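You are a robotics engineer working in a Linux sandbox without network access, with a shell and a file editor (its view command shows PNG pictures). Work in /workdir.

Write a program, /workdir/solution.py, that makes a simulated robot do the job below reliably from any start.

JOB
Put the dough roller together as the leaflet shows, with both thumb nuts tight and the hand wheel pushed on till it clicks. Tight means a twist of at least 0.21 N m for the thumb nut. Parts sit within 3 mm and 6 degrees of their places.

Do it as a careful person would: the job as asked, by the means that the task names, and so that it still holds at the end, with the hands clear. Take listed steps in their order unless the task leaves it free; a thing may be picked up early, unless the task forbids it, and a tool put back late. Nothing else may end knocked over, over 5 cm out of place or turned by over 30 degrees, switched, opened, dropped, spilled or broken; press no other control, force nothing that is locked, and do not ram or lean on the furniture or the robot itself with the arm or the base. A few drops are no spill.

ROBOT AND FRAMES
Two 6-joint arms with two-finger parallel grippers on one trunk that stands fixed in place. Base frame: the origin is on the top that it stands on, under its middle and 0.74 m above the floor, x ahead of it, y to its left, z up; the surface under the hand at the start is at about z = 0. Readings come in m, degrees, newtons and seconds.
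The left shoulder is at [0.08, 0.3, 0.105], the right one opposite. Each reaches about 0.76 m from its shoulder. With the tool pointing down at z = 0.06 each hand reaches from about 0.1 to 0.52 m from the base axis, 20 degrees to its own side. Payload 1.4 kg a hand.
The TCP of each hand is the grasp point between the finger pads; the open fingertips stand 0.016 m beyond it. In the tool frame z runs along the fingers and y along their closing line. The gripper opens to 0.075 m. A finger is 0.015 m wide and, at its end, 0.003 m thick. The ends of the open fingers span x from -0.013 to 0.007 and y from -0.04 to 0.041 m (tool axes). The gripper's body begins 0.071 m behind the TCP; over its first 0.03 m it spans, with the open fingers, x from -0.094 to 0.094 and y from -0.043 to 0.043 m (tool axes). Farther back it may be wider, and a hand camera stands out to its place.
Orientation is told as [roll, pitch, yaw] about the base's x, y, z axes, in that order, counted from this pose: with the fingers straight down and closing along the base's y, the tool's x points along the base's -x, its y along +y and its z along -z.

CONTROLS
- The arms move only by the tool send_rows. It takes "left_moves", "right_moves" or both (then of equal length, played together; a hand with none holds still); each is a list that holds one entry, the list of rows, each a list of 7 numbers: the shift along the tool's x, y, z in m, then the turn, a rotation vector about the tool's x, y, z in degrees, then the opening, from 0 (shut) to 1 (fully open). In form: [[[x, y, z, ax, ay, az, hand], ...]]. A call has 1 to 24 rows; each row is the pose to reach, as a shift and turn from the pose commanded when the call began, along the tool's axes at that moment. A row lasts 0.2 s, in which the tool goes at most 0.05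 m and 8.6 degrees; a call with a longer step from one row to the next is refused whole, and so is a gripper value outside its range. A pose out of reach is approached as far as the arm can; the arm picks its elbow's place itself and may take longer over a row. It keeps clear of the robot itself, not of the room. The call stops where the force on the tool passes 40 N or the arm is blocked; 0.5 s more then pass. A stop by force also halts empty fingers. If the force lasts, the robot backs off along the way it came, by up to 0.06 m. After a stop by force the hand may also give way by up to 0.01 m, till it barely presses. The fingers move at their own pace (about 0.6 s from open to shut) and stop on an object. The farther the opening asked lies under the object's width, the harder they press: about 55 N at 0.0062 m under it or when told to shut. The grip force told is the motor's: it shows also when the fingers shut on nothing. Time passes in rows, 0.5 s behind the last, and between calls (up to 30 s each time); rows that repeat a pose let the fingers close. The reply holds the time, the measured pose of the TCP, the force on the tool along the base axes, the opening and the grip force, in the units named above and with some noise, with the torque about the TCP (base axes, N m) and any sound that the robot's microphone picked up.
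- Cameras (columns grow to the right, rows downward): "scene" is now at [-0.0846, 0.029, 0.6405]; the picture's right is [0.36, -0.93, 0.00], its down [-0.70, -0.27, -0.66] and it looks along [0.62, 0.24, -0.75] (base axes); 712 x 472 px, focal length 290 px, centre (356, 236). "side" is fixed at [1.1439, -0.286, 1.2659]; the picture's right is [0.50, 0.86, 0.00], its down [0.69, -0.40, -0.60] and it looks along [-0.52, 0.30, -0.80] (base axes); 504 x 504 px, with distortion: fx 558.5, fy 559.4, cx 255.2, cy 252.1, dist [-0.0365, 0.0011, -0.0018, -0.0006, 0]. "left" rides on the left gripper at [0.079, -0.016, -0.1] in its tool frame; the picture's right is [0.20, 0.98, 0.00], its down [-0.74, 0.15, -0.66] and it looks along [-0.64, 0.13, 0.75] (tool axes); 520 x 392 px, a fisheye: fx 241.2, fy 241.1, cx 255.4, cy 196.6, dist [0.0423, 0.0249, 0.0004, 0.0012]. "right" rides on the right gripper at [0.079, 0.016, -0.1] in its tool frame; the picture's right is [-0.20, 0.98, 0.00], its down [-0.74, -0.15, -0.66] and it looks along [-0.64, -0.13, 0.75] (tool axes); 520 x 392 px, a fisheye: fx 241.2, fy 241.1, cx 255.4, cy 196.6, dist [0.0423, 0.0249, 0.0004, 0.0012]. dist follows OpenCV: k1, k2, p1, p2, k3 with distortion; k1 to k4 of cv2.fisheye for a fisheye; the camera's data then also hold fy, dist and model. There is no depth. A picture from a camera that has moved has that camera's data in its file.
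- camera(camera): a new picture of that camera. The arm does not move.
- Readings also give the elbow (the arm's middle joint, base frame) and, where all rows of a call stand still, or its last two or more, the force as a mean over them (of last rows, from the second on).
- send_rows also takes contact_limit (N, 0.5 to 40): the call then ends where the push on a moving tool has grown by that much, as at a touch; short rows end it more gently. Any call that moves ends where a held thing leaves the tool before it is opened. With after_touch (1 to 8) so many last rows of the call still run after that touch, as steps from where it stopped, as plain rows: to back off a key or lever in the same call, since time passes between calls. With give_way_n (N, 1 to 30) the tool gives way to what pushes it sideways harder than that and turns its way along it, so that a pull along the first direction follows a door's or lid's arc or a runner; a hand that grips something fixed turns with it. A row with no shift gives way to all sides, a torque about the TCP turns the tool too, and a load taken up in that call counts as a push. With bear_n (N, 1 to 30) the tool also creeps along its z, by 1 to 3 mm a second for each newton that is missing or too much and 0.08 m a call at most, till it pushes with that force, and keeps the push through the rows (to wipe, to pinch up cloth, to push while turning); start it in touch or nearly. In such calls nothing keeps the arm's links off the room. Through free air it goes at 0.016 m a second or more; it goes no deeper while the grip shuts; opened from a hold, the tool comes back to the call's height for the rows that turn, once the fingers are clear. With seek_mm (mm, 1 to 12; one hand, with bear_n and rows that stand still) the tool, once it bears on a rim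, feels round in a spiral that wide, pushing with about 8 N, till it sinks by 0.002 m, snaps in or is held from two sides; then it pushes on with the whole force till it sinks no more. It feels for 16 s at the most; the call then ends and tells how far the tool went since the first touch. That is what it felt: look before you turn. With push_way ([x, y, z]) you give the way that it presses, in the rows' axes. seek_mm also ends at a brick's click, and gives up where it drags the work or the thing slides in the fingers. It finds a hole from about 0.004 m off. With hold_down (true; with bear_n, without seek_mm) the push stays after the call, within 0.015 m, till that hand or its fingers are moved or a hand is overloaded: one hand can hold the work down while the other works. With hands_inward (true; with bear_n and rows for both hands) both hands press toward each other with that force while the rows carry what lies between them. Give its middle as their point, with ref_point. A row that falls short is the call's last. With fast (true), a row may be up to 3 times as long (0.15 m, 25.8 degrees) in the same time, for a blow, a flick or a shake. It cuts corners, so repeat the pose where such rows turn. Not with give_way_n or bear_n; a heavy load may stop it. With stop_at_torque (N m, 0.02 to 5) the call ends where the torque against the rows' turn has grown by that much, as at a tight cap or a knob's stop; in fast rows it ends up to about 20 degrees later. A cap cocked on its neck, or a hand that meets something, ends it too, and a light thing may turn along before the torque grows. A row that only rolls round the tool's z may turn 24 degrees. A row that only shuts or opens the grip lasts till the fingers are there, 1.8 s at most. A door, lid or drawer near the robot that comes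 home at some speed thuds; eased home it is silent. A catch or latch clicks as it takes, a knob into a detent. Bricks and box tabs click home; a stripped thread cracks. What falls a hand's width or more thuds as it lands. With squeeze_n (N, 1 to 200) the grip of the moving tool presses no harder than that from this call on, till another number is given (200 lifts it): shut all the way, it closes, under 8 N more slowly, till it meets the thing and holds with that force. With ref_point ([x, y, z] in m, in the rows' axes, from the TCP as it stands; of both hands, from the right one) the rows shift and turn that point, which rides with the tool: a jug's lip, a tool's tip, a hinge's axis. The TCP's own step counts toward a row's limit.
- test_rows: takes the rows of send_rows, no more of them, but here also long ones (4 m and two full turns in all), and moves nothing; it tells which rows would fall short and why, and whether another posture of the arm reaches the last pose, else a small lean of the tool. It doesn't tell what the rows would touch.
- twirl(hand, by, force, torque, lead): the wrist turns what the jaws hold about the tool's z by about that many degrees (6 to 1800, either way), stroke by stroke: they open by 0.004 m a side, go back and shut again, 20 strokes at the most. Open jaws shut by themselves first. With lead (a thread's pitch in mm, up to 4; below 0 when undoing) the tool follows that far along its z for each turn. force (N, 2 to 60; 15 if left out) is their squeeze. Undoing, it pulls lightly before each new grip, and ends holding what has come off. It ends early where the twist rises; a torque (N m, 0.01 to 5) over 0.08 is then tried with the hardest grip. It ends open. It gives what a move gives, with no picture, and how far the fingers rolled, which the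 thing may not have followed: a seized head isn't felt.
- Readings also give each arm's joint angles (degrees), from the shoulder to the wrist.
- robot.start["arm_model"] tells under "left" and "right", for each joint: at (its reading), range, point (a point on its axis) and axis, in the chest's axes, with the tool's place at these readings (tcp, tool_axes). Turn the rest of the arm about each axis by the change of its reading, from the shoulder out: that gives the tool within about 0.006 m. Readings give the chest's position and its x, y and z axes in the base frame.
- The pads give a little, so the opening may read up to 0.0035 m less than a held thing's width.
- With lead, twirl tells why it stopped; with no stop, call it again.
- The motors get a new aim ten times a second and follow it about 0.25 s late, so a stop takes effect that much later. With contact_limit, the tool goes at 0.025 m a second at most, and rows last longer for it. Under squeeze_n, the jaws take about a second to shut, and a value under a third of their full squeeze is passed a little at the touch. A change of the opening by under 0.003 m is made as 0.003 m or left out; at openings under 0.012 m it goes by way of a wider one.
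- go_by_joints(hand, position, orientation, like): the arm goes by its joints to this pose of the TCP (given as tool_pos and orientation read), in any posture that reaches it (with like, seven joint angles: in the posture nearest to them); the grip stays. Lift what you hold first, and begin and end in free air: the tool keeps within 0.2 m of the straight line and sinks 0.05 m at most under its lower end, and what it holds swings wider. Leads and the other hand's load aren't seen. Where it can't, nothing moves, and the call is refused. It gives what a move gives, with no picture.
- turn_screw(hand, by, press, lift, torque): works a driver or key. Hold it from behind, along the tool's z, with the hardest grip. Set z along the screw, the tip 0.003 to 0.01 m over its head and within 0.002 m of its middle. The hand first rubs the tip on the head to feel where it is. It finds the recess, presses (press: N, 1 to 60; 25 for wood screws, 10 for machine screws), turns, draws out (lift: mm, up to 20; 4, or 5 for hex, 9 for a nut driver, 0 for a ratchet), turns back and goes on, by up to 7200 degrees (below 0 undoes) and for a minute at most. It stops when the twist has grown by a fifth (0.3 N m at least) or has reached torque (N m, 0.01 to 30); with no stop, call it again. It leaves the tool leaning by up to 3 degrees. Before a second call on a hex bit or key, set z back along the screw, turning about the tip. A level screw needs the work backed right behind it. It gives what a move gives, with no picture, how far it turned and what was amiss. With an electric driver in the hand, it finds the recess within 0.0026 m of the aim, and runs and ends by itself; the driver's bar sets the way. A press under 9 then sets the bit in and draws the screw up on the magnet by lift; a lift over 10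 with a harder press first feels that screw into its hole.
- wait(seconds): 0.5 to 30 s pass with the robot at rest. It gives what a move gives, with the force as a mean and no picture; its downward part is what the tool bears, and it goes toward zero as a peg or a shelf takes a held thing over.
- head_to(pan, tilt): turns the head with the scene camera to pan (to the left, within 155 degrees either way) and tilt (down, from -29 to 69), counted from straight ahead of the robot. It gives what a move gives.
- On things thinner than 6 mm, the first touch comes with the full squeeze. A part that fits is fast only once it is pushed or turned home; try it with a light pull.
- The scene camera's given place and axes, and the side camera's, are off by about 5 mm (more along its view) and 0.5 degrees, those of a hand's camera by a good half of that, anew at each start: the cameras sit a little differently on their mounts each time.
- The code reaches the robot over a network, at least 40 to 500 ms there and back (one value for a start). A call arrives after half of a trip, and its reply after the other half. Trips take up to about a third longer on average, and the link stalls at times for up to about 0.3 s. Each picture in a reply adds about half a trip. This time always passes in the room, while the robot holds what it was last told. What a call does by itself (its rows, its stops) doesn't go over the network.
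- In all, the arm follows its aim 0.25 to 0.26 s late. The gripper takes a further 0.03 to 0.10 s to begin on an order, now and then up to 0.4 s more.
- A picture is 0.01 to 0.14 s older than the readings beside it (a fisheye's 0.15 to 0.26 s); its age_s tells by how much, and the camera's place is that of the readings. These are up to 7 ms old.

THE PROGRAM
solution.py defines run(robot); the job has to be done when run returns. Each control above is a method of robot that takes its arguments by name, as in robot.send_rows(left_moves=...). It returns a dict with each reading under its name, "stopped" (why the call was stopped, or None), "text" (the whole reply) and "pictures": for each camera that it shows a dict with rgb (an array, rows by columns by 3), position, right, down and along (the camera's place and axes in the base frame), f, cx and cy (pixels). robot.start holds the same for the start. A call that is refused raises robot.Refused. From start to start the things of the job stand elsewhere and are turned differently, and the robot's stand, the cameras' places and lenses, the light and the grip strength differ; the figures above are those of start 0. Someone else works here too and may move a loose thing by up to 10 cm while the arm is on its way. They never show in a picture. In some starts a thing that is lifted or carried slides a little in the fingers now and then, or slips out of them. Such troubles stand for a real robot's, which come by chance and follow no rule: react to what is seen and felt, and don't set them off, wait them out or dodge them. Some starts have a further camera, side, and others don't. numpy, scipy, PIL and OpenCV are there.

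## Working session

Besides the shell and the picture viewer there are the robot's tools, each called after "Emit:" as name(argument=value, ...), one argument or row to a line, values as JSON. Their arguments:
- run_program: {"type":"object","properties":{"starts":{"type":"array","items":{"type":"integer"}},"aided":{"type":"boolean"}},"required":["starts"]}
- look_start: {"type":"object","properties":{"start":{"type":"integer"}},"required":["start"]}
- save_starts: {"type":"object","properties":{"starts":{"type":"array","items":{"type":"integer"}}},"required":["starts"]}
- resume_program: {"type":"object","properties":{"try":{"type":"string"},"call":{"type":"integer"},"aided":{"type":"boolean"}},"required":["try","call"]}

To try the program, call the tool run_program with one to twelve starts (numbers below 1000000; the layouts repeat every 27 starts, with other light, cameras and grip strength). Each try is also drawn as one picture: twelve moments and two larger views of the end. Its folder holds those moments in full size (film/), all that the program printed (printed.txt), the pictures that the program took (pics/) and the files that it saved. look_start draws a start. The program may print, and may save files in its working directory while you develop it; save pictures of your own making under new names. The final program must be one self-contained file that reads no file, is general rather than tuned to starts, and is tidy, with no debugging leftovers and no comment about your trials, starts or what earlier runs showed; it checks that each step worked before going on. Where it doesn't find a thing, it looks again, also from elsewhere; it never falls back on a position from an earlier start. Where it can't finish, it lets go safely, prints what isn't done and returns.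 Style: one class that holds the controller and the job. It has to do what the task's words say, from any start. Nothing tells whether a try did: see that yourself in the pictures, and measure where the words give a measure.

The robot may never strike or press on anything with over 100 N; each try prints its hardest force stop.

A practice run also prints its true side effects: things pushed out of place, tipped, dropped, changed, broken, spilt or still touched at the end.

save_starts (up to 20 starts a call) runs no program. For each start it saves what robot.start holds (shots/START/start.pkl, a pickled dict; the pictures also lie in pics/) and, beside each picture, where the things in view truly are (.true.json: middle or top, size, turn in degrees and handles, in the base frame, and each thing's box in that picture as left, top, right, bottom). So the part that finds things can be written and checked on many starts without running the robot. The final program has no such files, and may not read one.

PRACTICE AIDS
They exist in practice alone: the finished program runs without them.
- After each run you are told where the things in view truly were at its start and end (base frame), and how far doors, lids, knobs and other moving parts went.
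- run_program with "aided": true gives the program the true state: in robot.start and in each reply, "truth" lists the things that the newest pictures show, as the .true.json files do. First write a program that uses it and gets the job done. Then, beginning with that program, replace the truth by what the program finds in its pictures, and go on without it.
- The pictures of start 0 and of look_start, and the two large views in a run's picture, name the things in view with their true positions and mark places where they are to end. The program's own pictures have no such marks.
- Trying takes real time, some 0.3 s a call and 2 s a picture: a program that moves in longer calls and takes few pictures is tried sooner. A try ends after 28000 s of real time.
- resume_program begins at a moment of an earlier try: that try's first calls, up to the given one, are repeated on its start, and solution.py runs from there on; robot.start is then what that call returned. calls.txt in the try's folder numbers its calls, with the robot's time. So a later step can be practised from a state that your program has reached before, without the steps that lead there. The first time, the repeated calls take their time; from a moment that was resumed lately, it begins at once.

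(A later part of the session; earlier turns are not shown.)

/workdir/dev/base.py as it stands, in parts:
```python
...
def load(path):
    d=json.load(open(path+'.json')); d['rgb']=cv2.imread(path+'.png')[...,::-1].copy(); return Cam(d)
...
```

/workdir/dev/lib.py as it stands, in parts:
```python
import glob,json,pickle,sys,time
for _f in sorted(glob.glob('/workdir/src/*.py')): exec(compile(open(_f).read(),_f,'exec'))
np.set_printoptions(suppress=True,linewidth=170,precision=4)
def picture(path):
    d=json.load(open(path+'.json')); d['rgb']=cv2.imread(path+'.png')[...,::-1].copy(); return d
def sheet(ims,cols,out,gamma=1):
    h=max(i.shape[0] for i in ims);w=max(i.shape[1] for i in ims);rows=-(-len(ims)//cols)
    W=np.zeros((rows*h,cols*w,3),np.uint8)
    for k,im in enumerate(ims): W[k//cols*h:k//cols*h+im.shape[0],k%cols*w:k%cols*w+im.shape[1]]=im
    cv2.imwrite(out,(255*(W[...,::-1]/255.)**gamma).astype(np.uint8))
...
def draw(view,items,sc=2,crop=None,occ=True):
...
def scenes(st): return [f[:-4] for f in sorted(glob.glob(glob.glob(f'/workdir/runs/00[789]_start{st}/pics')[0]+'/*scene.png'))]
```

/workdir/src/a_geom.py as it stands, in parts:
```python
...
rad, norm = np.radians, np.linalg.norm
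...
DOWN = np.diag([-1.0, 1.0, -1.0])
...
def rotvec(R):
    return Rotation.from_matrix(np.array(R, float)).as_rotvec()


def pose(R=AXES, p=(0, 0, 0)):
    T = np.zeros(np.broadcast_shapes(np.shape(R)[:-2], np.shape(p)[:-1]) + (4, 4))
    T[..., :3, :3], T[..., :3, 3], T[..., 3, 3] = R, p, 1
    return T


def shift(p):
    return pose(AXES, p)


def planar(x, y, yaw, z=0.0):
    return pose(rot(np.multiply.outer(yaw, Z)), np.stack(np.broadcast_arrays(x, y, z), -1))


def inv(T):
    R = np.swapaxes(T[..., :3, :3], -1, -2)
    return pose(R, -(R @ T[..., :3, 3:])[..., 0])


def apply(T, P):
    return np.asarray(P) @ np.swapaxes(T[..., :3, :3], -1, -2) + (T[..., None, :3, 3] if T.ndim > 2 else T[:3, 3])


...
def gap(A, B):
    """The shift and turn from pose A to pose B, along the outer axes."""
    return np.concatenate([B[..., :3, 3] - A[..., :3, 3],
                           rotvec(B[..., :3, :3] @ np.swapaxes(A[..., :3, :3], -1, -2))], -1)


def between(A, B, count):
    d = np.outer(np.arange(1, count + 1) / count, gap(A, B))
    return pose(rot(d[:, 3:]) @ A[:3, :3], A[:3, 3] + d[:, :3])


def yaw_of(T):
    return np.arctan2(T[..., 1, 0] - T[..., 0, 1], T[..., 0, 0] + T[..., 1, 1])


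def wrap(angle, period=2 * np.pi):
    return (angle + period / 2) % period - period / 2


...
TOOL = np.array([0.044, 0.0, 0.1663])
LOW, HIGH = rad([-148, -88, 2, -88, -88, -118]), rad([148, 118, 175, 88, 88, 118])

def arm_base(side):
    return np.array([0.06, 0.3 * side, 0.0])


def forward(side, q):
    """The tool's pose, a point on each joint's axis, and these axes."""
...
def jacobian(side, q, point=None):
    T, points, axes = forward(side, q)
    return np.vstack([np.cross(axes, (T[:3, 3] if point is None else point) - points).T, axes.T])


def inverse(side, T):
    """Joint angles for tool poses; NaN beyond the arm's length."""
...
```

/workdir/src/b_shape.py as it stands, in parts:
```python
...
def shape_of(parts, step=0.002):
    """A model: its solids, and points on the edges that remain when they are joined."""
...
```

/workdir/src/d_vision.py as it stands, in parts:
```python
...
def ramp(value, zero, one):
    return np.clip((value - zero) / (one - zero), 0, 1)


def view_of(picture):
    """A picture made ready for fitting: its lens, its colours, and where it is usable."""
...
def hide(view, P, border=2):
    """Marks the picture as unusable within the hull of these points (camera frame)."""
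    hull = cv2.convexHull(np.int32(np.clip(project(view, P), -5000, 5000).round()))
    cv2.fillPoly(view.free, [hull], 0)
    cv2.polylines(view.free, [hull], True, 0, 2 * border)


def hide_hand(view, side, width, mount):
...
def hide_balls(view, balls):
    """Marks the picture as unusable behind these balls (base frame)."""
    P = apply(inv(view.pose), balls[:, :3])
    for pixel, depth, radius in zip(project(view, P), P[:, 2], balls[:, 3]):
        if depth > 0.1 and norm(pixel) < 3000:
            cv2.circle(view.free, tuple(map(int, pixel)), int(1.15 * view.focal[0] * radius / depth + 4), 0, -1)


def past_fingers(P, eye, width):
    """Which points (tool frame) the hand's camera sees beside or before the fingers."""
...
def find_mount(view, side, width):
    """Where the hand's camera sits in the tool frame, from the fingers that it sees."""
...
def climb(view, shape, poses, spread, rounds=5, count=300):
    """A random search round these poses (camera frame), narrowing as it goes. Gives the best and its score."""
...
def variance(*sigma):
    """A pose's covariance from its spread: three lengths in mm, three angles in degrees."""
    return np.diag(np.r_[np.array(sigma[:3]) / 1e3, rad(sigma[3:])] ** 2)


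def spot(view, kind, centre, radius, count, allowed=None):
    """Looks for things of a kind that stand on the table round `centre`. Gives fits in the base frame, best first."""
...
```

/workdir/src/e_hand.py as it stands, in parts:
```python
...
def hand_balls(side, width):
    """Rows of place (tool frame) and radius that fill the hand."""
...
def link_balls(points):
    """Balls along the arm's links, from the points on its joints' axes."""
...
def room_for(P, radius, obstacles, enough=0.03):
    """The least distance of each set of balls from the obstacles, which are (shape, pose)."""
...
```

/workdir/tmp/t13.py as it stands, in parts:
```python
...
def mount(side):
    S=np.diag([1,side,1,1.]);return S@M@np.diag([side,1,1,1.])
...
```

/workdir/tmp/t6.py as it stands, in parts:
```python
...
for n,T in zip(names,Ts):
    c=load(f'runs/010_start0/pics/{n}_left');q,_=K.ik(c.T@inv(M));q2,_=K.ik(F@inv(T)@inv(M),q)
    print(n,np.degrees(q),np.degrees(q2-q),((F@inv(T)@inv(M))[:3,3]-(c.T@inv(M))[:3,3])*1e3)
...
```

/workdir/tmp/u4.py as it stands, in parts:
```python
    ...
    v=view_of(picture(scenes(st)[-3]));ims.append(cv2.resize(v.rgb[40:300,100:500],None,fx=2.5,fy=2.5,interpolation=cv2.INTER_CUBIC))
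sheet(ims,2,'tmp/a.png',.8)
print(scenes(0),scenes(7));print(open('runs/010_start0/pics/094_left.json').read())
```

```bash
cd /workdir; sed -i 's/LOW, HIGH = rad(\[-148, -88, 2, -88/LOW, HIGH = rad([-148, -88, 17, -88/' src/a_geom.py
cat > src/f_control.py <<'E'
# ---------------------------------------------------------------- the controller and the job

PLAY = rad([0.5, 1.1, 1.0, 1.2, 1.1, 0.8])          # how far a joint's aim must lead before friction lets it go
SCATTER = rad([0.15, 0.2, 0.3, 0.15, 0.1, 0.1])     # how exactly a joint then stops
STIFFNESS = np.array([80.0, 80, 80, 10, 10, 10])    # N m per radian
UNMODELLED = np.diag(np.r_[rad([0.2] * 6), 0, 0] ** 2)
LIFT = np.array([0.0, -1, 0, 0, 0, 0])
TOUCH, MARGIN = 0.0015, 0.025


class Trouble(Exception):
    """Something that the job can't get past."""


class Assembler:
    def __init__(self, robot):
        self.robot = robot
        self.arms = [Record(name=name, side=side, held=None, opening=FULL_OPENING, lead=np.array([-PLAY, PLAY]),
                            error=np.zeros(8), doubt=np.diag(np.r_[rad([1.5, 1.2, 1.2, 3.5, 2, 2]), 0.006, 0.006] ** 2))
                     for name, side in (("left", 1), ("right", -1))]
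        self.things, self.fitted, self.fixtures, self.mistaken = [], [], [], []
        self.frame = None
        self.take(robot.start)

    # ------------------------------------------------------------ where the arms are
    # A posture holds the joints as the motors read them. `error` is what the cameras show them to be off by.

    def take(self, reply):
        self.reply = reply
        for arm in self.arms:
            R = Rotation.from_euler("xyz", reply[arm.name + "_orientation"], degrees=True).as_matrix() @ DOWN
            arm.q, arm.width = inverse(arm.side, pose(R, reply[arm.name + "_tool_pos"])), reply[arm.name + "_width"]
            if np.isnan(arm.q).any():
                angles = np.delete(reply[arm.name + "_joint angles"], 2) - 90 * np.eye(6)[4]
                arm.q = rad(angles) * [-arm.side, 1, 1, 1, arm.side, -arm.side]

    def tool(self, arm, q=None):
        return shift([*arm.error[6:], 0]) @ forward(arm.side, (arm.q if q is None else q) + arm.error[:6])[0]

    def posture(self, arm, T):
        return inverse(arm.side, shift([*-arm.error[6:], 0]) @ T) - arm.error[:6]

    def motion(self, arm, point, q=None):
        """How each joint moves and turns a point that rides with the tool."""
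        return jacobian(arm.side, (arm.q if q is None else q) + arm.error[:6], point - [*arm.error[6:], 0])

    def balls(self, arm, q, width):
        T, points, _ = forward(arm.side, q + arm.error[:6])
        hand = hand_balls(arm.side, width)
        P = apply(T, hand[:, :3])
        hand = np.concatenate([P, np.broadcast_to(hand[:, 3:], P.shape[:-1] + (1,))], -1)
        return np.concatenate([hand, link_balls(points)], -2) + [*arm.error[6:], 0, 0]

    def obstacles(self, without=None):
        return self.fixtures + [(SHAPES[t.kind], t.pose) for t in self.things + self.fitted
                                if t is not without and not any(t is arm.held for arm in self.arms)]

    def room(self, arm, q, width, without=None, floor=-0.01):
        """For each posture, how far the arm and what it holds stay from everything else."""
        balls = self.balls(arm, q, width)
        if arm.held and arm.held is not without:
            P = SHAPES[arm.held.kind].P
            P = apply(self.tool(arm, q) @ arm.held.grip, P[::len(P) // 250 + 1])
            balls = np.concatenate([balls, np.concatenate([P, 0 * P[..., :1]], -1)], -2)
        height = (balls[..., 2] - balls[..., 3]).min(-1) - floor
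        return np.minimum(height, room_for(balls[..., :3], balls[..., 3], self.obstacles(without)))

    # ------------------------------------------------------------ moving

    def bend(self, arm, q, force, point):
        """How far the aim must lie beyond a posture for this force at a point."""
        return np.asarray(force) @ self.motion(arm, point, q)[:3] / STIFFNESS

    def sag(self, arm, q):
        if not arm.held:
            return 0 * q
        return self.bend(arm, q, 9.8 * HANDLING[arm.held.kind].mass * Z, (self.tool(arm, q) @ arm.held.grip)[:3, 3])

    def rest(self, arm, q):
        """The aim at which no joint wants to leave a posture."""
        return q + arm.lead.mean(0) + self.sag(arm, q)

    def anchor(self, arm):
        """Sets the aim anew where the arm stands, since rows count from the aim."""
        arm.aim = np.clip(self.rest(arm, arm.q), LOW + 0.01, HIGH - 0.01)
        T = forward(arm.side, arm.aim)[0]
        self.take(self.robot.go_by_joints(
            hand=arm.name, position=T[:3, 3].tolist(), like=list(self.reply[arm.name + "_joint angles"]),
            orientation=Rotation.from_matrix(T[:3, :3] @ DOWN).as_euler("xyz", degrees=True).tolist()))

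    def play(self, arm, aims, pace=1.0, **options):
        """Leads the arm's aim through these joint angles. False if something stopped it."""
        rows = [arm.aim]
        for aim in np.clip(aims, LOW + 0.002, HIGH - 0.002):
            T = forward(arm.side, np.linspace(rows[-1], aim, 9))[0]
            steps = gap(T[:-1], T[1:])
            count = 8 * max(norm(steps[:, :3], axis=1).max() / 0.045, norm(steps[:, 3:], axis=1).max() / rad(7.2),
                            np.abs(aim - rows[-1]).max() / rad(80)) / pace
            rows += list(np.linspace(rows[-1], aim, int(count) + 2)[1:])
        for first in range(1, len(rows), 24):
            part = np.array(rows[first - 1:first + 24])
            T = forward(arm.side, part)[0]
            steps = gap(np.eye(4), inv(T[0]) @ T[1:])
            moves = np.column_stack([steps[:, :3], np.degrees(steps[:, 3:]), [arm.opening / FULL_OPENING] * len(steps)])
            self.take(self.robot.send_rows(**{arm.name + "_moves": [moves.tolist()]}, **options))
            arm.aim = part[-1]
            if self.reply["stopped"]:
                self.anchor(arm)
                return False
        return True

    def follow(self, arm, path, pace=1.0, pause=0, push=0.0, free=True):
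        """Goes through postures, leading each joint by its play, and relaxes at the end."""
        aims, last, way = [], arm.q, np.zeros(6)
        for q in path:
            before, way = way, np.where(np.abs(q - last) > rad(0.03), np.sign(q - last), 0)
            lead = arm.lead.mean(0) + way * (arm.lead[1] - arm.lead[0]) / 2
            if (way != before).any():
                aims.append(last + lead + self.sag(arm, last))
            aims += [q + lead + self.sag(arm, q)] * (1 + pause)
            last, run = q, np.abs(q - last)
        aims += [aims[-1] + push] * (3 - pause) + [self.rest(arm, last)]
        arrived = self.play(arm, aims, pace)
        miss = last - arm.q
        if arrived and free:
            for row, sign in zip(arm.lead, (-1, 1)):
                row += 0.35 * np.clip(miss, -0.01, 0.01) * (way == sign) * (run > rad(0.6))
        return arrived

    def glide(self, arm, T, pace=0.5, **options):
        """Takes the tool straight to a pose."""
        start = self.tool(arm)
        path = self.posture(arm, between(start, T, int(norm(T[:3, 3] - start[:3, 3]) / 0.02) + 1))
        if np.isnan(path[-1]).any():
            return False
        return self.follow(arm, path[~np.isnan(path).any(1)], pace, **options)

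    def trim(self, arm, T, point, tolerance, tries=4):
        """Brings the tool to a pose with as few joints as will do. `point` (tool frame) is what has to be right."""
        scale = 1 / np.sqrt(np.diag(tolerance))
        for _ in range(tries):
            here = self.tool(arm) @ shift(point)
            miss = gap(here, T @ shift(point)) * scale
            if np.abs(miss).max() < 1:
                return True
            J, options = self.motion(arm, here[:3, 3]) * scale[:, None], []
            for used in np.array(list(product((False, True), repeat=6)))[1:]:
                change = np.zeros(6)
                change[used] = np.linalg.solve(J[:, used].T @ J[:, used] + 400 * np.eye(used.sum()), J[:, used].T @ miss)
                change = np.clip(arm.q + change, LOW + 0.02, HIGH - 0.02) * used - arm.q * used
                options.append((norm(miss - J @ change) ** 2 + norm(J * SCATTER * used) ** 2, change))
            self.follow(arm, [arm.q + min(options, key=lambda option: option[0])[1]])
        return False

    def route(self, arm, goal):
        """Postures that lead to the goal clear of everything: straight, over the top, or by a detour."""
        start, random = arm.q, np.random.default_rng(0)
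        ends = self.room(arm, np.array([start, goal]), arm.opening, floor=0.04)

        def shortfall(path):
            q = np.vstack([np.linspace(a, b, int(np.abs(b - a).max() / 0.025) + 2) for a, b in zip([start] + path, path)])
            P = self.tool(arm, q)[:, :3, 3]
            gone = np.r_[0, np.cumsum(norm(np.diff(P, axis=0), axis=1))]
            need = np.minimum(MARGIN, np.minimum(ends[0] + 0.15 * gone, ends[1] + 0.15 * (gone[-1] - gone)) - 0.002)
            return (need - self.room(arm, q, arm.opening, floor=0.04)).max()

        def routes():
            yield [goal]
            for a, b in sorted(product(range(5), repeat=2), key=sum)[1:]:
                yield [start + rad(10) * a * LIFT] * (a > 0) + [goal + rad(10) * b * LIFT] * (b > 0) + [goal]
            for _ in range(150):
                via = [q + random.uniform(5, 35) * rad(LIFT + random.normal(size=6) * [0.3, 0, 0.5, 0.7, 0.5, 0.7]) for q in (start, goal)]
                yield [np.clip(q, LOW + 0.05, HIGH - 0.05) for q in via] + [goal]

        best = (np.inf, None)
        for path in routes():
            best = min(best, (shortfall(path), path), key=lambda option: option[0])
            if best[0] <= 0:
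                break
        return best[1]

    def travel(self, arm, goal):
        for other in self.arms:
            if other is not arm and np.abs(other.q - self.parked(other)).max() > 0.1:
                self.follow(other, self.route(other, self.parked(other)), pause=1)
        return self.follow(arm, self.route(arm, goal), pause=1)

    def parked(self, arm, heading=75):
        return rad([heading * arm.side, -15, 100, 70, 0, 0])

    def set_fingers(self, arm, opening):
        arm.opening = min(opening, FULL_OPENING)
        self.play(arm, [arm.aim] * 4)

    # ------------------------------------------------------------ looking

    def look(self, arm):
        view = view_of(self.robot.camera(camera=arm.name)["pictures"][arm.name])
        hide_hand(view, arm.side, arm.width, arm.mount)
        view.pose = self.tool(arm) @ arm.mount
        return view

    def look_round(self, pan, tilt):
        self.take(self.robot.head_to(pan=pan, tilt=tilt))
        return self.robot.camera(camera="scene")["pictures"]["scene"]

    def scene_view(self, picture):
        view = view_of(picture)
        for arm in self.arms:
            hide_balls(view, self.balls(arm, arm.q, arm.width))
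        return view

    def screens(self, arm, view, without):
        """What may hide a thing in this view, in the camera's frame."""
        eye = inv(view.pose)
        screens = [(shape, eye @ T) for shape, T in self.obstacles() if T is not without and shape is not SHAPES["leaflet"]]
        return screens + ([(SHAPES[arm.held.kind], inv(arm.mount) @ arm.held.grip)] if arm and arm.held else [])

    def sight(self, arm, view, shape, T, doubt):
        """Fits a thing that stands at about T, and learns from it how far the arm's readings are off."""
        H = -np.kron(np.eye(2), T[:3, :3].T) @ np.column_stack([self.motion(arm, T[:3, 3]), np.eye(6)[:, :2]])
        spread = H @ (arm.doubt + UNMODELLED) @ H.T + doubt
        expected, others = inv(view.pose) @ T, self.screens(arm, view, T)
        found = fit(view, shape, expected, spread, others)
        if found.quality < 0.85:
            found = max(found, fit(view, shape, climb(view, shape, expected[None], 2 * spread)[0], spread, others, expected),
                        key=lambda f: f.quality)
        d = gap(np.eye(4), inv(expected) @ found.pose)
        found.surprise = d @ np.linalg.solve(spread, d)
        if found.quality < 0.55 or found.support < 25 or found.surprise > 40:
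            return None
        gain = arm.doubt @ H.T @ np.linalg.inv(spread)
        arm.error = arm.error + gain @ d
        arm.doubt = arm.doubt - gain @ (spread - np.linalg.inv(found.information + np.linalg.inv(spread))) @ gain.T + 0.02 * UNMODELLED
        view.pose = self.tool(arm) @ arm.mount
        return view.pose @ found.pose

    def sight_frame(self, arm, view):
        seen = self.sight(arm, view, SHAPES["frame"], self.frame, variance(0.5, 0.5, 0.3, 0.05, 0.05, 0.1))
        if seen is not None:
            arm.frame = seen
        return seen is not None

    def sight_held(self, arm, view):
        """Finds how the held part sits in the fingers."""
        thing, eye = arm.held, inv(arm.mount)
        shape, expected = SHAPES[thing.kind], eye @ thing.grip
        close = Record(**vars(view) | {"free": view.whole, "sees": lambda P: past_fingers(apply(arm.mount, P), arm.mount[:3, 3], arm.width)})
        others = [(other, inv(view.pose) @ T) for other, T in self.obstacles()]
        back = inv(thing.grip)
        carry = np.kron(np.eye(2), back[:3, :3])
        carry[:3, 3:] = np.cross(back[:3, 3], back[:3, :3].T).T
        spread = carry @ variance(2, 1, 2, 1.5, 4, 1.5) @ carry.T
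        found = fit(close, shape, expected, spread, others)
        if found.quality < 0.8:
            found = max(found, fit(close, shape, climb(view, shape, expected[None], 6 * spread)[0], spread, others), key=lambda f: f.quality)
        if found.quality > 0.4:
            thing.grip = arm.mount @ found.pose
        return found.quality > 0.4

E
cat > src/g_job.py <<'E'
    # ------------------------------------------------------------ finding the parts

    def open_table(self, P):
        """Which places may hold a loose part."""
        free = (np.abs(apply(inv(self.frame), P)[:, :2]) > [0.104, 0.14]).any(1) & (norm(P[:, :2], axis=1) > 0.07)
        reach = np.min([norm((P - arm_base(arm.side))[:, :2], axis=1) for arm in self.arms], 0)
        for shape, T in self.fixtures:
            if shape is SHAPES["leaflet"]:
                free &= (apply(inv(T), P)[:, 0] < 0) | (np.abs(apply(inv(T), P)[:, 1]) > 0.212)
        return free & (reach > 0.07) & (reach < 0.8)

    def missing(self, family):
        return sum(len(seats) for kind, seats in STEPS if kind in family) - sum(t.kind in family for t in self.things + self.fitted)

    def identify(self, view, family, T):
        """Which of two look-alikes stands at a pose."""
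        spread, fits = variance(2, 2, 1, 0.3, 0.3, 2), []
        for kind in family:
            found = fit(view, SHAPES[kind], inv(view.pose) @ T, spread)
            fits.append((found.support * found.quality, kind))
        return max(fits)[1]

    def survey(self, view, centre=(0.3, 0.1), radius=0.7):
        """Adds the loose parts that this view shows and that aren't known yet."""
        for shape, T in self.fixtures[:1]:
            for solid in shape.solids[1:]:
                hide(view, apply(inv(view.pose) @ T, solid.mid + solid.half * list(product((-1, 1), repeat=3))), 1)
        for family in FAMILIES:
            if self.missing(family) <= 0:
                continue
            for found in spot(view, family[0], np.array(centre), radius, len(family) * 2 + 2, self.open_table):
                P = apply(found.pose, SHAPES[family[0]].P[::10])
                taken = room_for(P[None], 0.0, self.obstacles())[0] < 0.002
                known = any(kind in family and norm(place - found.pose[:3, 3]) < 0.02 for kind, place in self.mistaken)
                if self.missing(family) > 0 and not taken and not known and found.quality > 0.65 and found.colour > 0.5:
                    self.things.append(Record(kind=self.identify(view, family, found.pose), pose=found.pose))

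    def search(self, kind):
        """Looks about, with the head and then with the hands, till a part of this kind is known."""
        left, right = self.arms
        for arm, heading in ((None, 0), (left, 35), (None, -50), (left, -40), (right, 20), (None, 50), (left, 75),
                             (right, 65), (left, -85), (left, 0), (right, -30), (right, 115)):
            if any(t.kind == kind for t in self.things):
                return
            if arm:
                self.travel(arm, self.parked(arm, heading * arm.side))
                self.survey(self.look(arm))
            else:
                self.travel(left, self.parked(left))
                self.survey(self.scene_view(self.look_round(heading, 55)))
        if not any(t.kind == kind for t in self.things):
            raise Trouble(f"no {kind} was found")

    def confirm(self, arm, view, thing):
        """Finds a loose part anew from close by; it may have been moved, or mistaken."""
        family = next(f for f in FAMILIES if thing.kind in f)
        shape, level = SHAPES[thing.kind], np.kron(np.eye(2), thing.pose[:3, :3].T)
        doubt = level @ variance(7, 7, 0.7, 0.3, 0.3, 5) @ level.T
        seen = self.sight(arm, view, shape, thing.pose, doubt)
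        if seen is None:
            self.things = [t for t in self.things if t is not thing]
            return False
        thing.pose = seen
        thing.kind = self.identify(view, family, seen)
        return True

    # ------------------------------------------------------------ planning

    def ease(self, arm, tools):
        """How well each tool pose suits the joints: 0 at best, and -inf if it can't be reached."""
        q = self.posture(arm, tools)
        slack = np.nan_to_num(np.minimum(q - LOW, HIGH - q).min(-1), nan=-1)
        return np.where(slack > rad(2), -ramp(slack, rad(10), rad(2)) ** 2, -np.inf)

    def merit(self, arm, tools, width, thing):
        """The same, with the room round the hand."""
        merit = self.ease(arm, tools)
        able = np.isfinite(merit)
        if able.any():
            room = self.room(arm, self.posture(arm, tools[able]), width, thing)
            merit[able] += np.where(room > TOUCH, -2 * ramp(room, 0.01, TOUCH) ** 2, -np.inf)
        return merit

    def taking(self, arm, thing, T):
        """The merit of each grasp of a part that stands at T."""
        how = HANDLING[thing.kind]
        return sum(self.merit(arm, shift(rise * Z) @ T @ how.grasps, min(how.width + 0.02, FULL_OPENING), thing) for rise in (0, 0.05)) / 2

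    def release(self, arm, thing, seats, grasps):
        """How far short of its seat a part has to be let go with these grasps, and the merit of that."""
        how = HANDLING[thing.kind]
        falls = np.arange(0, how.fall + 1e-6, 0.003)
        merit = np.array([self.merit(arm, self.frame @ shift(fall * how.way) @ seats @ grasps, how.width + 0.005, thing) - 25 * fall
                          for fall in falls])
        return falls[merit.argmax(0)], merit.max(0)

    def giving(self, arm, thing, seat):
        """For each grasp, the best way round to put the part in, and its merit."""
        how = HANDLING[thing.kind]
        seats = seat @ how.turns
        above = self.frame @ shift((how.entry + 0.012) * how.way) @ seats[:, None] @ how.grasps
        merit = self.ease(arm, above) - how.turn_cost[:, None]
        turn, grasp = np.nonzero(merit >= np.maximum(np.sort(merit, 0)[-min(4, len(seats))], -99))
        merit[:] = -np.inf
        if len(turn):
            merit[turn, grasp] = (self.merit(arm, above[turn, grasp], how.width, thing) - how.turn_cost[turn]
                                  + self.release(arm, thing, seats[turn], how.grasps[grasp])[1])
        return seats[merit.argmax(0)], merit.max(0) - how.cost

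    def plan(self, thing, gives):
        """The best way to take a part: straight to its seat, or first to a place on the table where it can be."""
        how = HANDLING[thing.kind]
        takes = [self.taking(arm, thing, thing.pose) for arm in self.arms]
        direct = np.array([take + give for take, (_, give) in zip(takes, gives)])
        k, grasp = np.unravel_index(direct.argmax(), direct.shape)
        best = Record(merit=direct.max(), arm=self.arms[k], thing=thing, grasp=how.grasps[grasp], seat=gives[k][0][grasp], stop=None)
        if best.merit > max(give.max() for _, give in gives) - 1.5 or thing.kind not in ("bearing", "block", "cap", "nut", "plate", "bridge"):
            return best
        spots = np.array(list(product(np.arange(0.12, 0.5, 0.04), np.arange(-0.3, 0.7, 0.04), [0])))
        spots = spots[self.open_table(spots)]
        stops = planar(spots[:, None, 0], spots[:, None, 1], 0 * spots[:, :1] + np.arange(0, np.pi, np.pi / 8)).reshape(-1, 4, 4)
        P = SHAPES[thing.kind].P
        room = room_for(apply(stops, P[::len(P) // 40]), 0.0, self.obstacles(thing), 0.04)
        stops, room = stops[room > 0.025], room[room > 0.025]

        def rated(merits):
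            return np.array([[self.ease(arm, stops @ how.grasps[n]) + merit[n] for n in np.argsort(-merit)[:12]]
                             for arm, merit in zip(self.arms, merits)]).max((0, 1))

        firsts, seconds = [take - how.cost / 4 for take in takes], [give for _, give in gives]
        rough = rated(firsts) + rated(seconds) + 20 * room - norm(stops[:, :3, 3] - self.frame[:3, 3] + 0.15 * X, axis=1)
        for stop in stops[np.argsort(-rough)[:12 * np.isfinite(rough).any()]]:
            there = np.array([self.taking(arm, thing, stop) for arm in self.arms])
            first = there + firsts
            merit = first.max() + (there + seconds).max() - 1.5
            if merit > best.merit + 0.1:
                k, grasp = np.unravel_index(first.argmax(), first.shape)
                best = Record(merit=merit, arm=self.arms[k], thing=thing, grasp=how.grasps[grasp], seat=None, stop=stop)
        return best

    def get_ready(self):
        """Finds the frame, learns where the hands' cameras sit, and lifts the hands clear."""
        pictures = self.robot.start["pictures"]
        self.find_frame(pictures["scene"])

    def find_frame(self, picture):
        view = self.scene_view(picture)
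        for found in spot(view, "frame", np.array([0.38, 0.12]), 0.25, 2)[:1]:
            yaw = wrap(yaw_of(found.pose), np.pi)
            self.frame = planar(*found.pose[:2, 3], yaw)
            self.fixtures = [(SHAPES["frame"], self.frame), (shape_of([rod(2, 0, 0, 45, 0, 650)], 0.05), np.eye(4))]
            return found

    def find_leaflet(self, view):
        for found in spot(view, "leaflet", apply(self.frame, [0.15, 0.15, 0]), 0.15, 3):
            if abs(wrap(yaw_of(found.pose) - yaw_of(self.frame))) < 0.5:
                self.fixtures.append((SHAPES["leaflet"], found.pose))
                return found


FAMILIES = [("drive roller", "upper roller"), ("wheel",), ("plate",), ("bridge",), ("block",), ("bearing", "cap"), ("nut",)]
E
cat > dev/fake.py <<'E'
exec(open('/workdir/dev/lib.py').read())
def reading(qs):
    d={'stopped':None}
    for (n,side),q in zip((('left',1),('right',-1)),qs):
        T=forward(side,q)[0];d[n+'_tool_pos']=T[:3,3];d[n+'_orientation']=Rotation.from_matrix(T[:3,:3]@DOWN).as_euler('xyz',degrees=True);d[n+'_width']=.075
    return d
PARK=[rad([135,10,75,70,0,0]),rad([-60,-10,85,70,0,0])]
def world(st):
    A=Assembler(Record(start=reading(PARK)));ps=[picture(f) for f in scenes(st)[-3:]]
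    f=A.find_frame(ps[0]);vs=[A.scene_view(p) for p in ps];l=A.find_leaflet(vs[0])
    for v in (vs[1],vs[0],vs[2]): A.survey(v)
    return A,vs,f,l
E
cat > tmp/u7.py <<'E'
exec(open('dev/fake.py').read())
ims=[];W={}
for st in map(int,sys.argv[1:]):
    t=time.time();A,vs,f,l=world(st)
    print(st,'%.1fs frame %.2f %.2f'%(time.time()-t,f.quality,f.colour),'leaf',l and (round(l.quality,2),round(l.colour,2),apply(inv(A.frame),l.pose[:3,3]).round(3)),'missing',{k:len(s)-sum(t.kind==k for t in A.things) for k,s in STEPS if len(s)!=sum(t.kind==k for t in A.things)},flush=True)
    v=vs[0];v.free=v.whole;ims.append(draw(v,[(s,inv(v.pose)@T) for s,T in A.obstacles()],1,occ=False)[40:440,40:680])
    pickle.dump((A.frame,[T for s,T in A.fixtures],A.things),open(f'tmp/w{st}.pkl','wb'))
sheet(ims,3,f'tmp/a{sys.argv[1]}.png')
E
export OMP_NUM_THREADS=1 OPENBLAS_NUM_THREADS=1; python3 tmp/u7.py 0 1 2 3 4 5 6 7 8 > tmp/o1 2>&1 & python3 tmp/u7.py 9 10 11 12 13 14 15 16 17 >tmp/o2 2>&1; wait; cat tmp/o1 tmp/o2
```

```text
Traceback (most recent call last):
  File "/workdir/tmp/u7.py", line 1, in <module>
    exec(open('dev/fake.py').read())
    ~~~~^^^^^^^^^^^^^^^^^^^^^^^^^^^^
  File "<string>", line 1, in <module>
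  File "<string>", line 2, in <module>
  File "/workdir/src/g_job.py", line 3
    def open_table(self, P):
IndentationError: unexpected indent
Traceback (most recent call last):
  File "/workdir/tmp/u7.py", line 1, in <module>
    exec(open('dev/fake.py').read())
    ~~~~^^^^^^^^^^^^^^^^^^^^^^^^^^^^
  File "<string>", line 1, in <module>
  File "<string>", line 2, in <module>
  File "/workdir/src/g_job.py", line 3
    def open_table(self, P):
IndentationError: unexpected indent
```

```bash
cd /workdir; python3 - <<'E'
s=open('dev/lib.py').read()
s=s.replace("for _f in sorted(glob.glob('/workdir/src/*.py')): exec(compile(open(_f).read(),_f,'exec'))","import os\n_s=''.join(open(_f).read() for _f in sorted(glob.glob('/workdir/src/*.py')));open('/workdir/tmp/all.py','w').write(_s);exec(compile(_s,'/workdir/tmp/all.py','exec'))")
open('dev/lib.py','w').write(s)
E
export OMP_NUM_THREADS=1 OPENBLAS_NUM_THREADS=1; python3 tmp/u7.py 0 1 2 3 4 5 6 7 8 > tmp/o1 2>&1 & python3 tmp/u7.py 9 10 11 12 13 14 15 16 17 >tmp/o2 2>&1; wait; cat tmp/o1 tmp/o2
```

```text
0 6.4s frame 0.83 0.84 leaf (np.float64(0.78), np.float64(0.47), array([0.135, 0.233, 0.002])) missing {'drive roller': -1, 'upper roller': 1}
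1 5.4s frame 0.83 0.87 leaf (np.float64(0.81), np.float64(0.46), array([0.124, 0.234, 0.002])) missing {'bearing': 1, 'drive roller': -1, 'upper roller': 1, 'cap': -1}
2 7.9s frame 0.87 0.75 leaf (np.float64(0.84), np.float64(0.64), array([ 0.132,  0.137, -0.001])) missing {'bearing': 1, 'drive roller': 1, 'upper roller': 1, 'bridge': 1}
3 4.5s frame 0.87 0.87 leaf (np.float64(0.81), np.float64(0.53), array([0.138, 0.206, 0.003])) missing {'bearing': 1, 'drive roller': 1, 'upper roller': -1, 'cap': -1}
4 4.3s frame 0.86 0.84 leaf (np.float64(0.79), np.float64(0.52), array([ 0.149,  0.217, -0.002])) missing {'drive roller': 1, 'upper roller': -1}
5 7.2s frame 0.87 0.74 leaf (np.float64(0.79), np.float64(0.47), array([0.124, 0.235, 0.002])) missing {'bearing': 2, 'upper roller': 1, 'cap': -1, 'bridge': 1}
6 8.5s frame 0.83 0.77 leaf (np.float64(0.76), np.float64(0.62), array([ 0.135,  0.178, -0.005])) missing {'drive roller': 1, 'wheel': 1}
7 4.3s frame 0.84 0.87 leaf (np.float64(0.83), np.float64(0.56), array([0.145, 0.197, 0.003])) missing {'bearing': 1, 'drive roller': -1, 'upper roller': 1, 'cap': -1}
8 6.3s frame 0.83 0.78 leaf (np.float64(0.91), np.float64(0.49), array([0.145, 0.176, 0.007])) missing {}
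9 7.0s frame 0.88 0.87 leaf (np.float64(0.84), np.float64(0.59), array([ 0.139,  0.225, -0.008])) missing {'drive roller': -1, 'upper roller': 1}
10 6.8s frame 0.82 0.87 leaf (np.float64(0.75), np.float64(0.44), array([0.147, 0.217, 0.005])) missing {'bearing': 1}
11 6.4s frame 0.87 0.81 leaf (np.float64(0.8), np.float64(0.45), array([0.126, 0.204, 0.002])) missing {'bearing': 1, 'cap': -1, 'bridge': 1}
12 7.0s frame 0.87 0.86 leaf (np.float64(0.84), np.float64(0.53), array([ 0.118,  0.208, -0.004])) missing {'bearing': 2, 'cap': -1, 'bridge': 1}
13 4.1s frame 0.85 0.89 leaf (np.float64(0.8), np.float64(0.44), array([0.127, 0.224, 0.004])) missing {'bearing': -1, 'cap': 1}
14 5.8s frame 0.85 0.78 leaf (np.float64(0.78), np.float64(0.51), array([ 0.148,  0.216, -0.002])) missing {'drive roller': -1, 'upper roller': 1, 'cap': 1}
15 4.4s frame 0.83 0.80 leaf (np.float64(0.74), np.float64(0.4), array([0.123, 0.187, 0.008])) missing {}
16 7.2s frame 0.82 0.81 leaf (np.float64(0.83), np.float64(0.5), array([0.148, 0.216, 0.003])) missing {'bearing': 1, 'drive roller': -1, 'upper roller': 1}
17 6.3s frame 0.86 0.83 leaf (np.float64(0.8), np.float64(0.55), array([ 0.131,  0.218, -0.   ])) missing {'bearing': 1}
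```

View /workdir/tmp/a9.png

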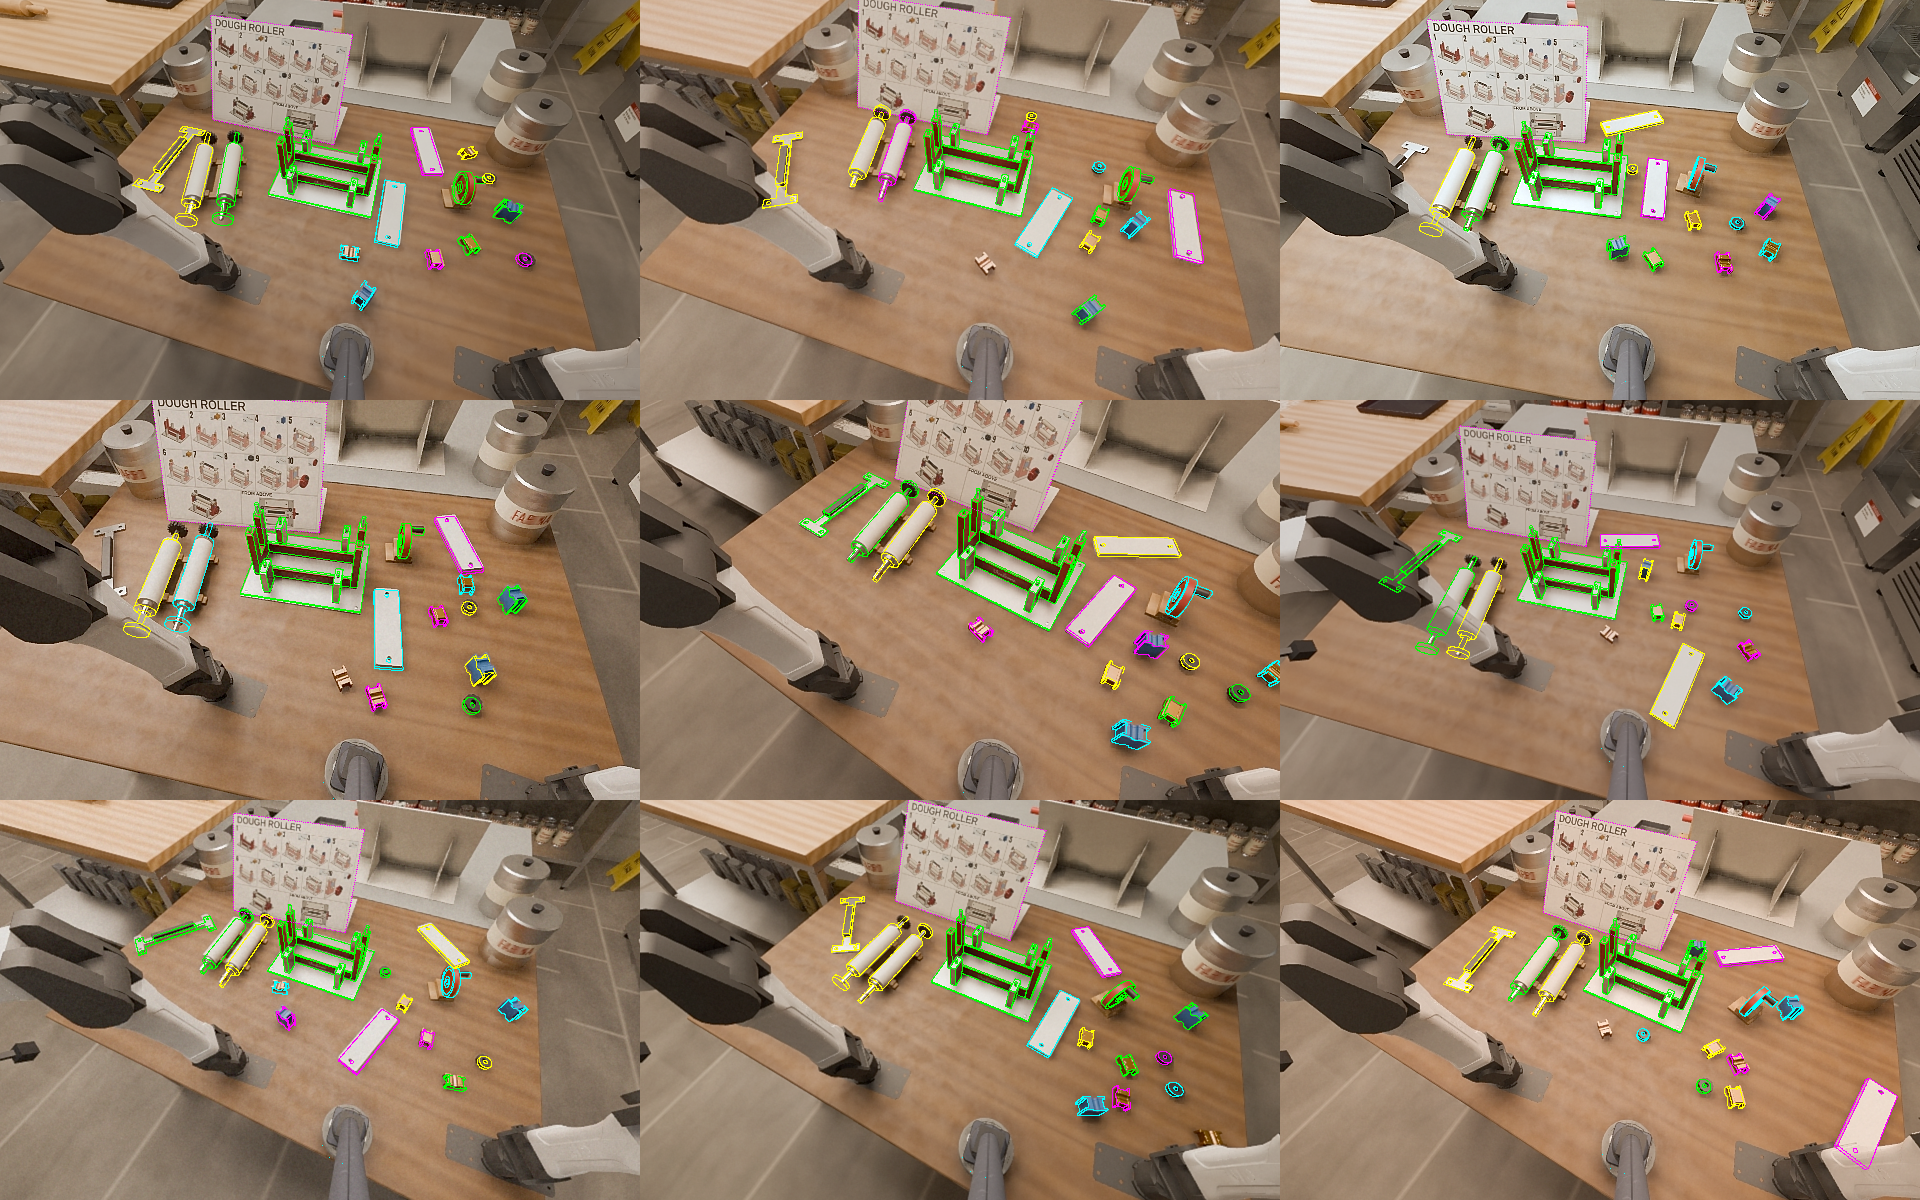

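```bash
cd /workdir; cat >> dev/fake.py <<'E'
def campose(p): return pose(rot(rotvec(np.array([p['right'],p['down'],p['along']]).T)),p['position'])
def replay010():
    d=pickle.load(open('/workdir/shots/0/start.pkl','rb'));A=Assembler(Record(start=d));A.find_frame(d['pictures']['scene'])
    for arm in A.arms:
        arm.told=inv(forward(arm.side,arm.q)[0])@campose(d['pictures'][arm.name]);arm.mount=find_mount(view_of(d['pictures'][arm.name]),arm.side,.075)[0]
    return A
def shot(A,path,width):
    p=picture(path);arm=A.arms['right' in path];arm.q=inverse(arm.side,campose(p)@inv(arm.told));arm.width=width
    A.robot=Record(camera=lambda camera:{'pictures':{camera:p}});return arm,A.look(arm)
E
cat > tmp/u8.py <<'E'
exec(open('dev/fake.py').read())
A=replay010();ims=[]
for n in '000 008 012 016 019 023 026 030 034 038 041 046 050 094 108'.split():
    arm,v=shot(A,f'runs/010_start0/pics/{n}_left',.075 if n in('000','108') else 0);t=time.time()
    ok=A.sight_frame(arm,v)
    print(n,ok,'%.2fs'%(time.time()-t),np.degrees(arm.error[:6]).round(2),(arm.error[6:]*1e3).round(1),ok and (gap(A.frame,arm.frame)*[1e3,1e3,1e3,57,57,57]).round(2))
    if ok: ims.append(draw(v,[(SHAPES['frame'],inv(v.pose)@arm.frame)],1))
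arm,v=shot(A,'runs/010_start0/pics/054_left',0)
for n in '054 057 061 064 068 072 090'.split():
    arm,v=shot(A,f'runs/010_start0/pics/{n}_left',0);A.things=[];A.survey(v)
    print(n,[(t.kind,t.pose[:3,3].round(3),np.degrees(yaw_of(t.pose)).round(1)) for t in A.things])
    ims.append(draw(v,[(SHAPES[t.kind],inv(v.pose)@t.pose) for t in A.things],1))
sheet(ims[:5]+ims[-7:],4,'tmp/a.png')
E
python3 tmp/u8.py
```

```text
000 True 0.24s [ 0.82 -0.6   0.63 -4.7  -1.38  0.11] [-10.7   2.1] [ 0.06  0.2  -0.08  0.06  0.01 -0.07]
008 True 0.07s [ 0.43  0.2  -0.66 -4.17 -1.42 -0.4 ] [-14.2   5.4] [ 0.58 -0.32 -0.46  0.05 -0.05 -0.09]
012 True 0.05s [ 0.42  0.16 -0.61 -4.16 -1.53 -0.32] [-14.3   5.4] [ 0.94  1.38 -0.17  0.13  0.    0.24]
016 True 0.06s [ 0.51  0.17 -0.61 -4.16 -1.45 -0.32] [-14.4   5.1] [ 0.02 -2.21 -0.07 -0.19  0.03 -0.32]
019 True 0.12s [ 0.58  0.17 -0.61 -4.15 -1.48 -0.24] [-14.5   4.7] [ 0.88  0.13  0.19  0.02 -0.07  0.04]
023 True 0.09s [ 0.56  0.19 -0.59 -4.17 -1.45 -0.26] [-14.6   4.8] [-0.03 -0.14  0.6  -0.04 -0.02 -0.04]
026 True 0.14s [ 0.61  0.18 -0.59 -4.17 -1.42 -0.25] [-14.5   4.6] [-0.66 -1.46 -0.06 -0.14  0.03 -0.25]
030 True 0.13s [ 0.65  0.18 -0.57 -4.17 -1.43 -0.21] [-14.4   4.3] [-0.08 -0.23  0.2  -0.06 -0.04  0.04]
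034 True 0.08s [ 0.65  0.24 -0.62 -4.18 -1.42 -0.18] [-14.7   4.2] [-0.13  0.19  0.75 -0.09 -0.04  0.14]
038 True 0.08s [ 0.62  0.24 -0.64 -4.14 -1.44 -0.2 ] [-14.7   4.5] [ 1.15  0.69 -0.65  0.12 -0.08  0.11]
041 True 0.10s [ 0.63  0.25 -0.63 -4.16 -1.45 -0.17] [-14.6   4.4] [-0.56 -0.35  0.43 -0.06 -0.01  0.06]
046 True 0.12s [ 0.57  0.25 -0.65 -4.13 -1.4  -0.23] [-14.6   4.8] [ 0.38 -0.7  -0.34 -0.11 -0.04 -0.03]
050 True 0.22s [ 0.56  0.31 -0.74 -4.09 -1.41 -0.26] [-14.9   4.9] [ 1.01  0.25 -0.23  0.14 -0.04 -0.08]
094 True 0.15s [ 0.6   0.31 -0.76 -4.1  -1.45 -0.24] [-15.    4.7] [-0.25  0.58 -0.26  0.19  0.04 -0.12]
108 True 0.21s [ 0.58  0.27 -0.72 -4.11 -1.44 -0.25] [-14.8   4.9] [-0.28  0.08 -0.31  0.04  0.07  0.07]
054 [('upper roller', array([0.223, 0.551, 0.035]), np.float64(98.6)), ('plate', array([ 0.225,  0.566, -0.007]), np.float64(-81.2)), ('bridge', array([ 0.325,  0.71 , -0.002]), np.float64(-73.9))]
057 [('bridge', array([0.326, 0.709, 0.001]), np.float64(-74.1))]
061 [('plate', array([ 0.285,  0.477, -0.013]), np.float64(-81.4)), ('bridge', array([0.324, 0.71 , 0.   ]), np.float64(-73.9))]
064 [('bridge', array([ 0.324,  0.712, -0.001]), np.float64(-73.5))]
068 [('bridge', array([ 0.324,  0.71 , -0.   ]), np.float64(-74.0))]
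072 [('bridge', array([0.325, 0.709, 0.001]), np.float64(-74.0))]
090 [('drive roller', array([0.236, 0.471, 0.035]), np.float64(-81.8)), ('upper roller', array([0.229, 0.551, 0.034]), np.float64(98.6)), ('bridge', array([ 0.328,  0.706, -0.001]), np.float64(-74.1))]
```

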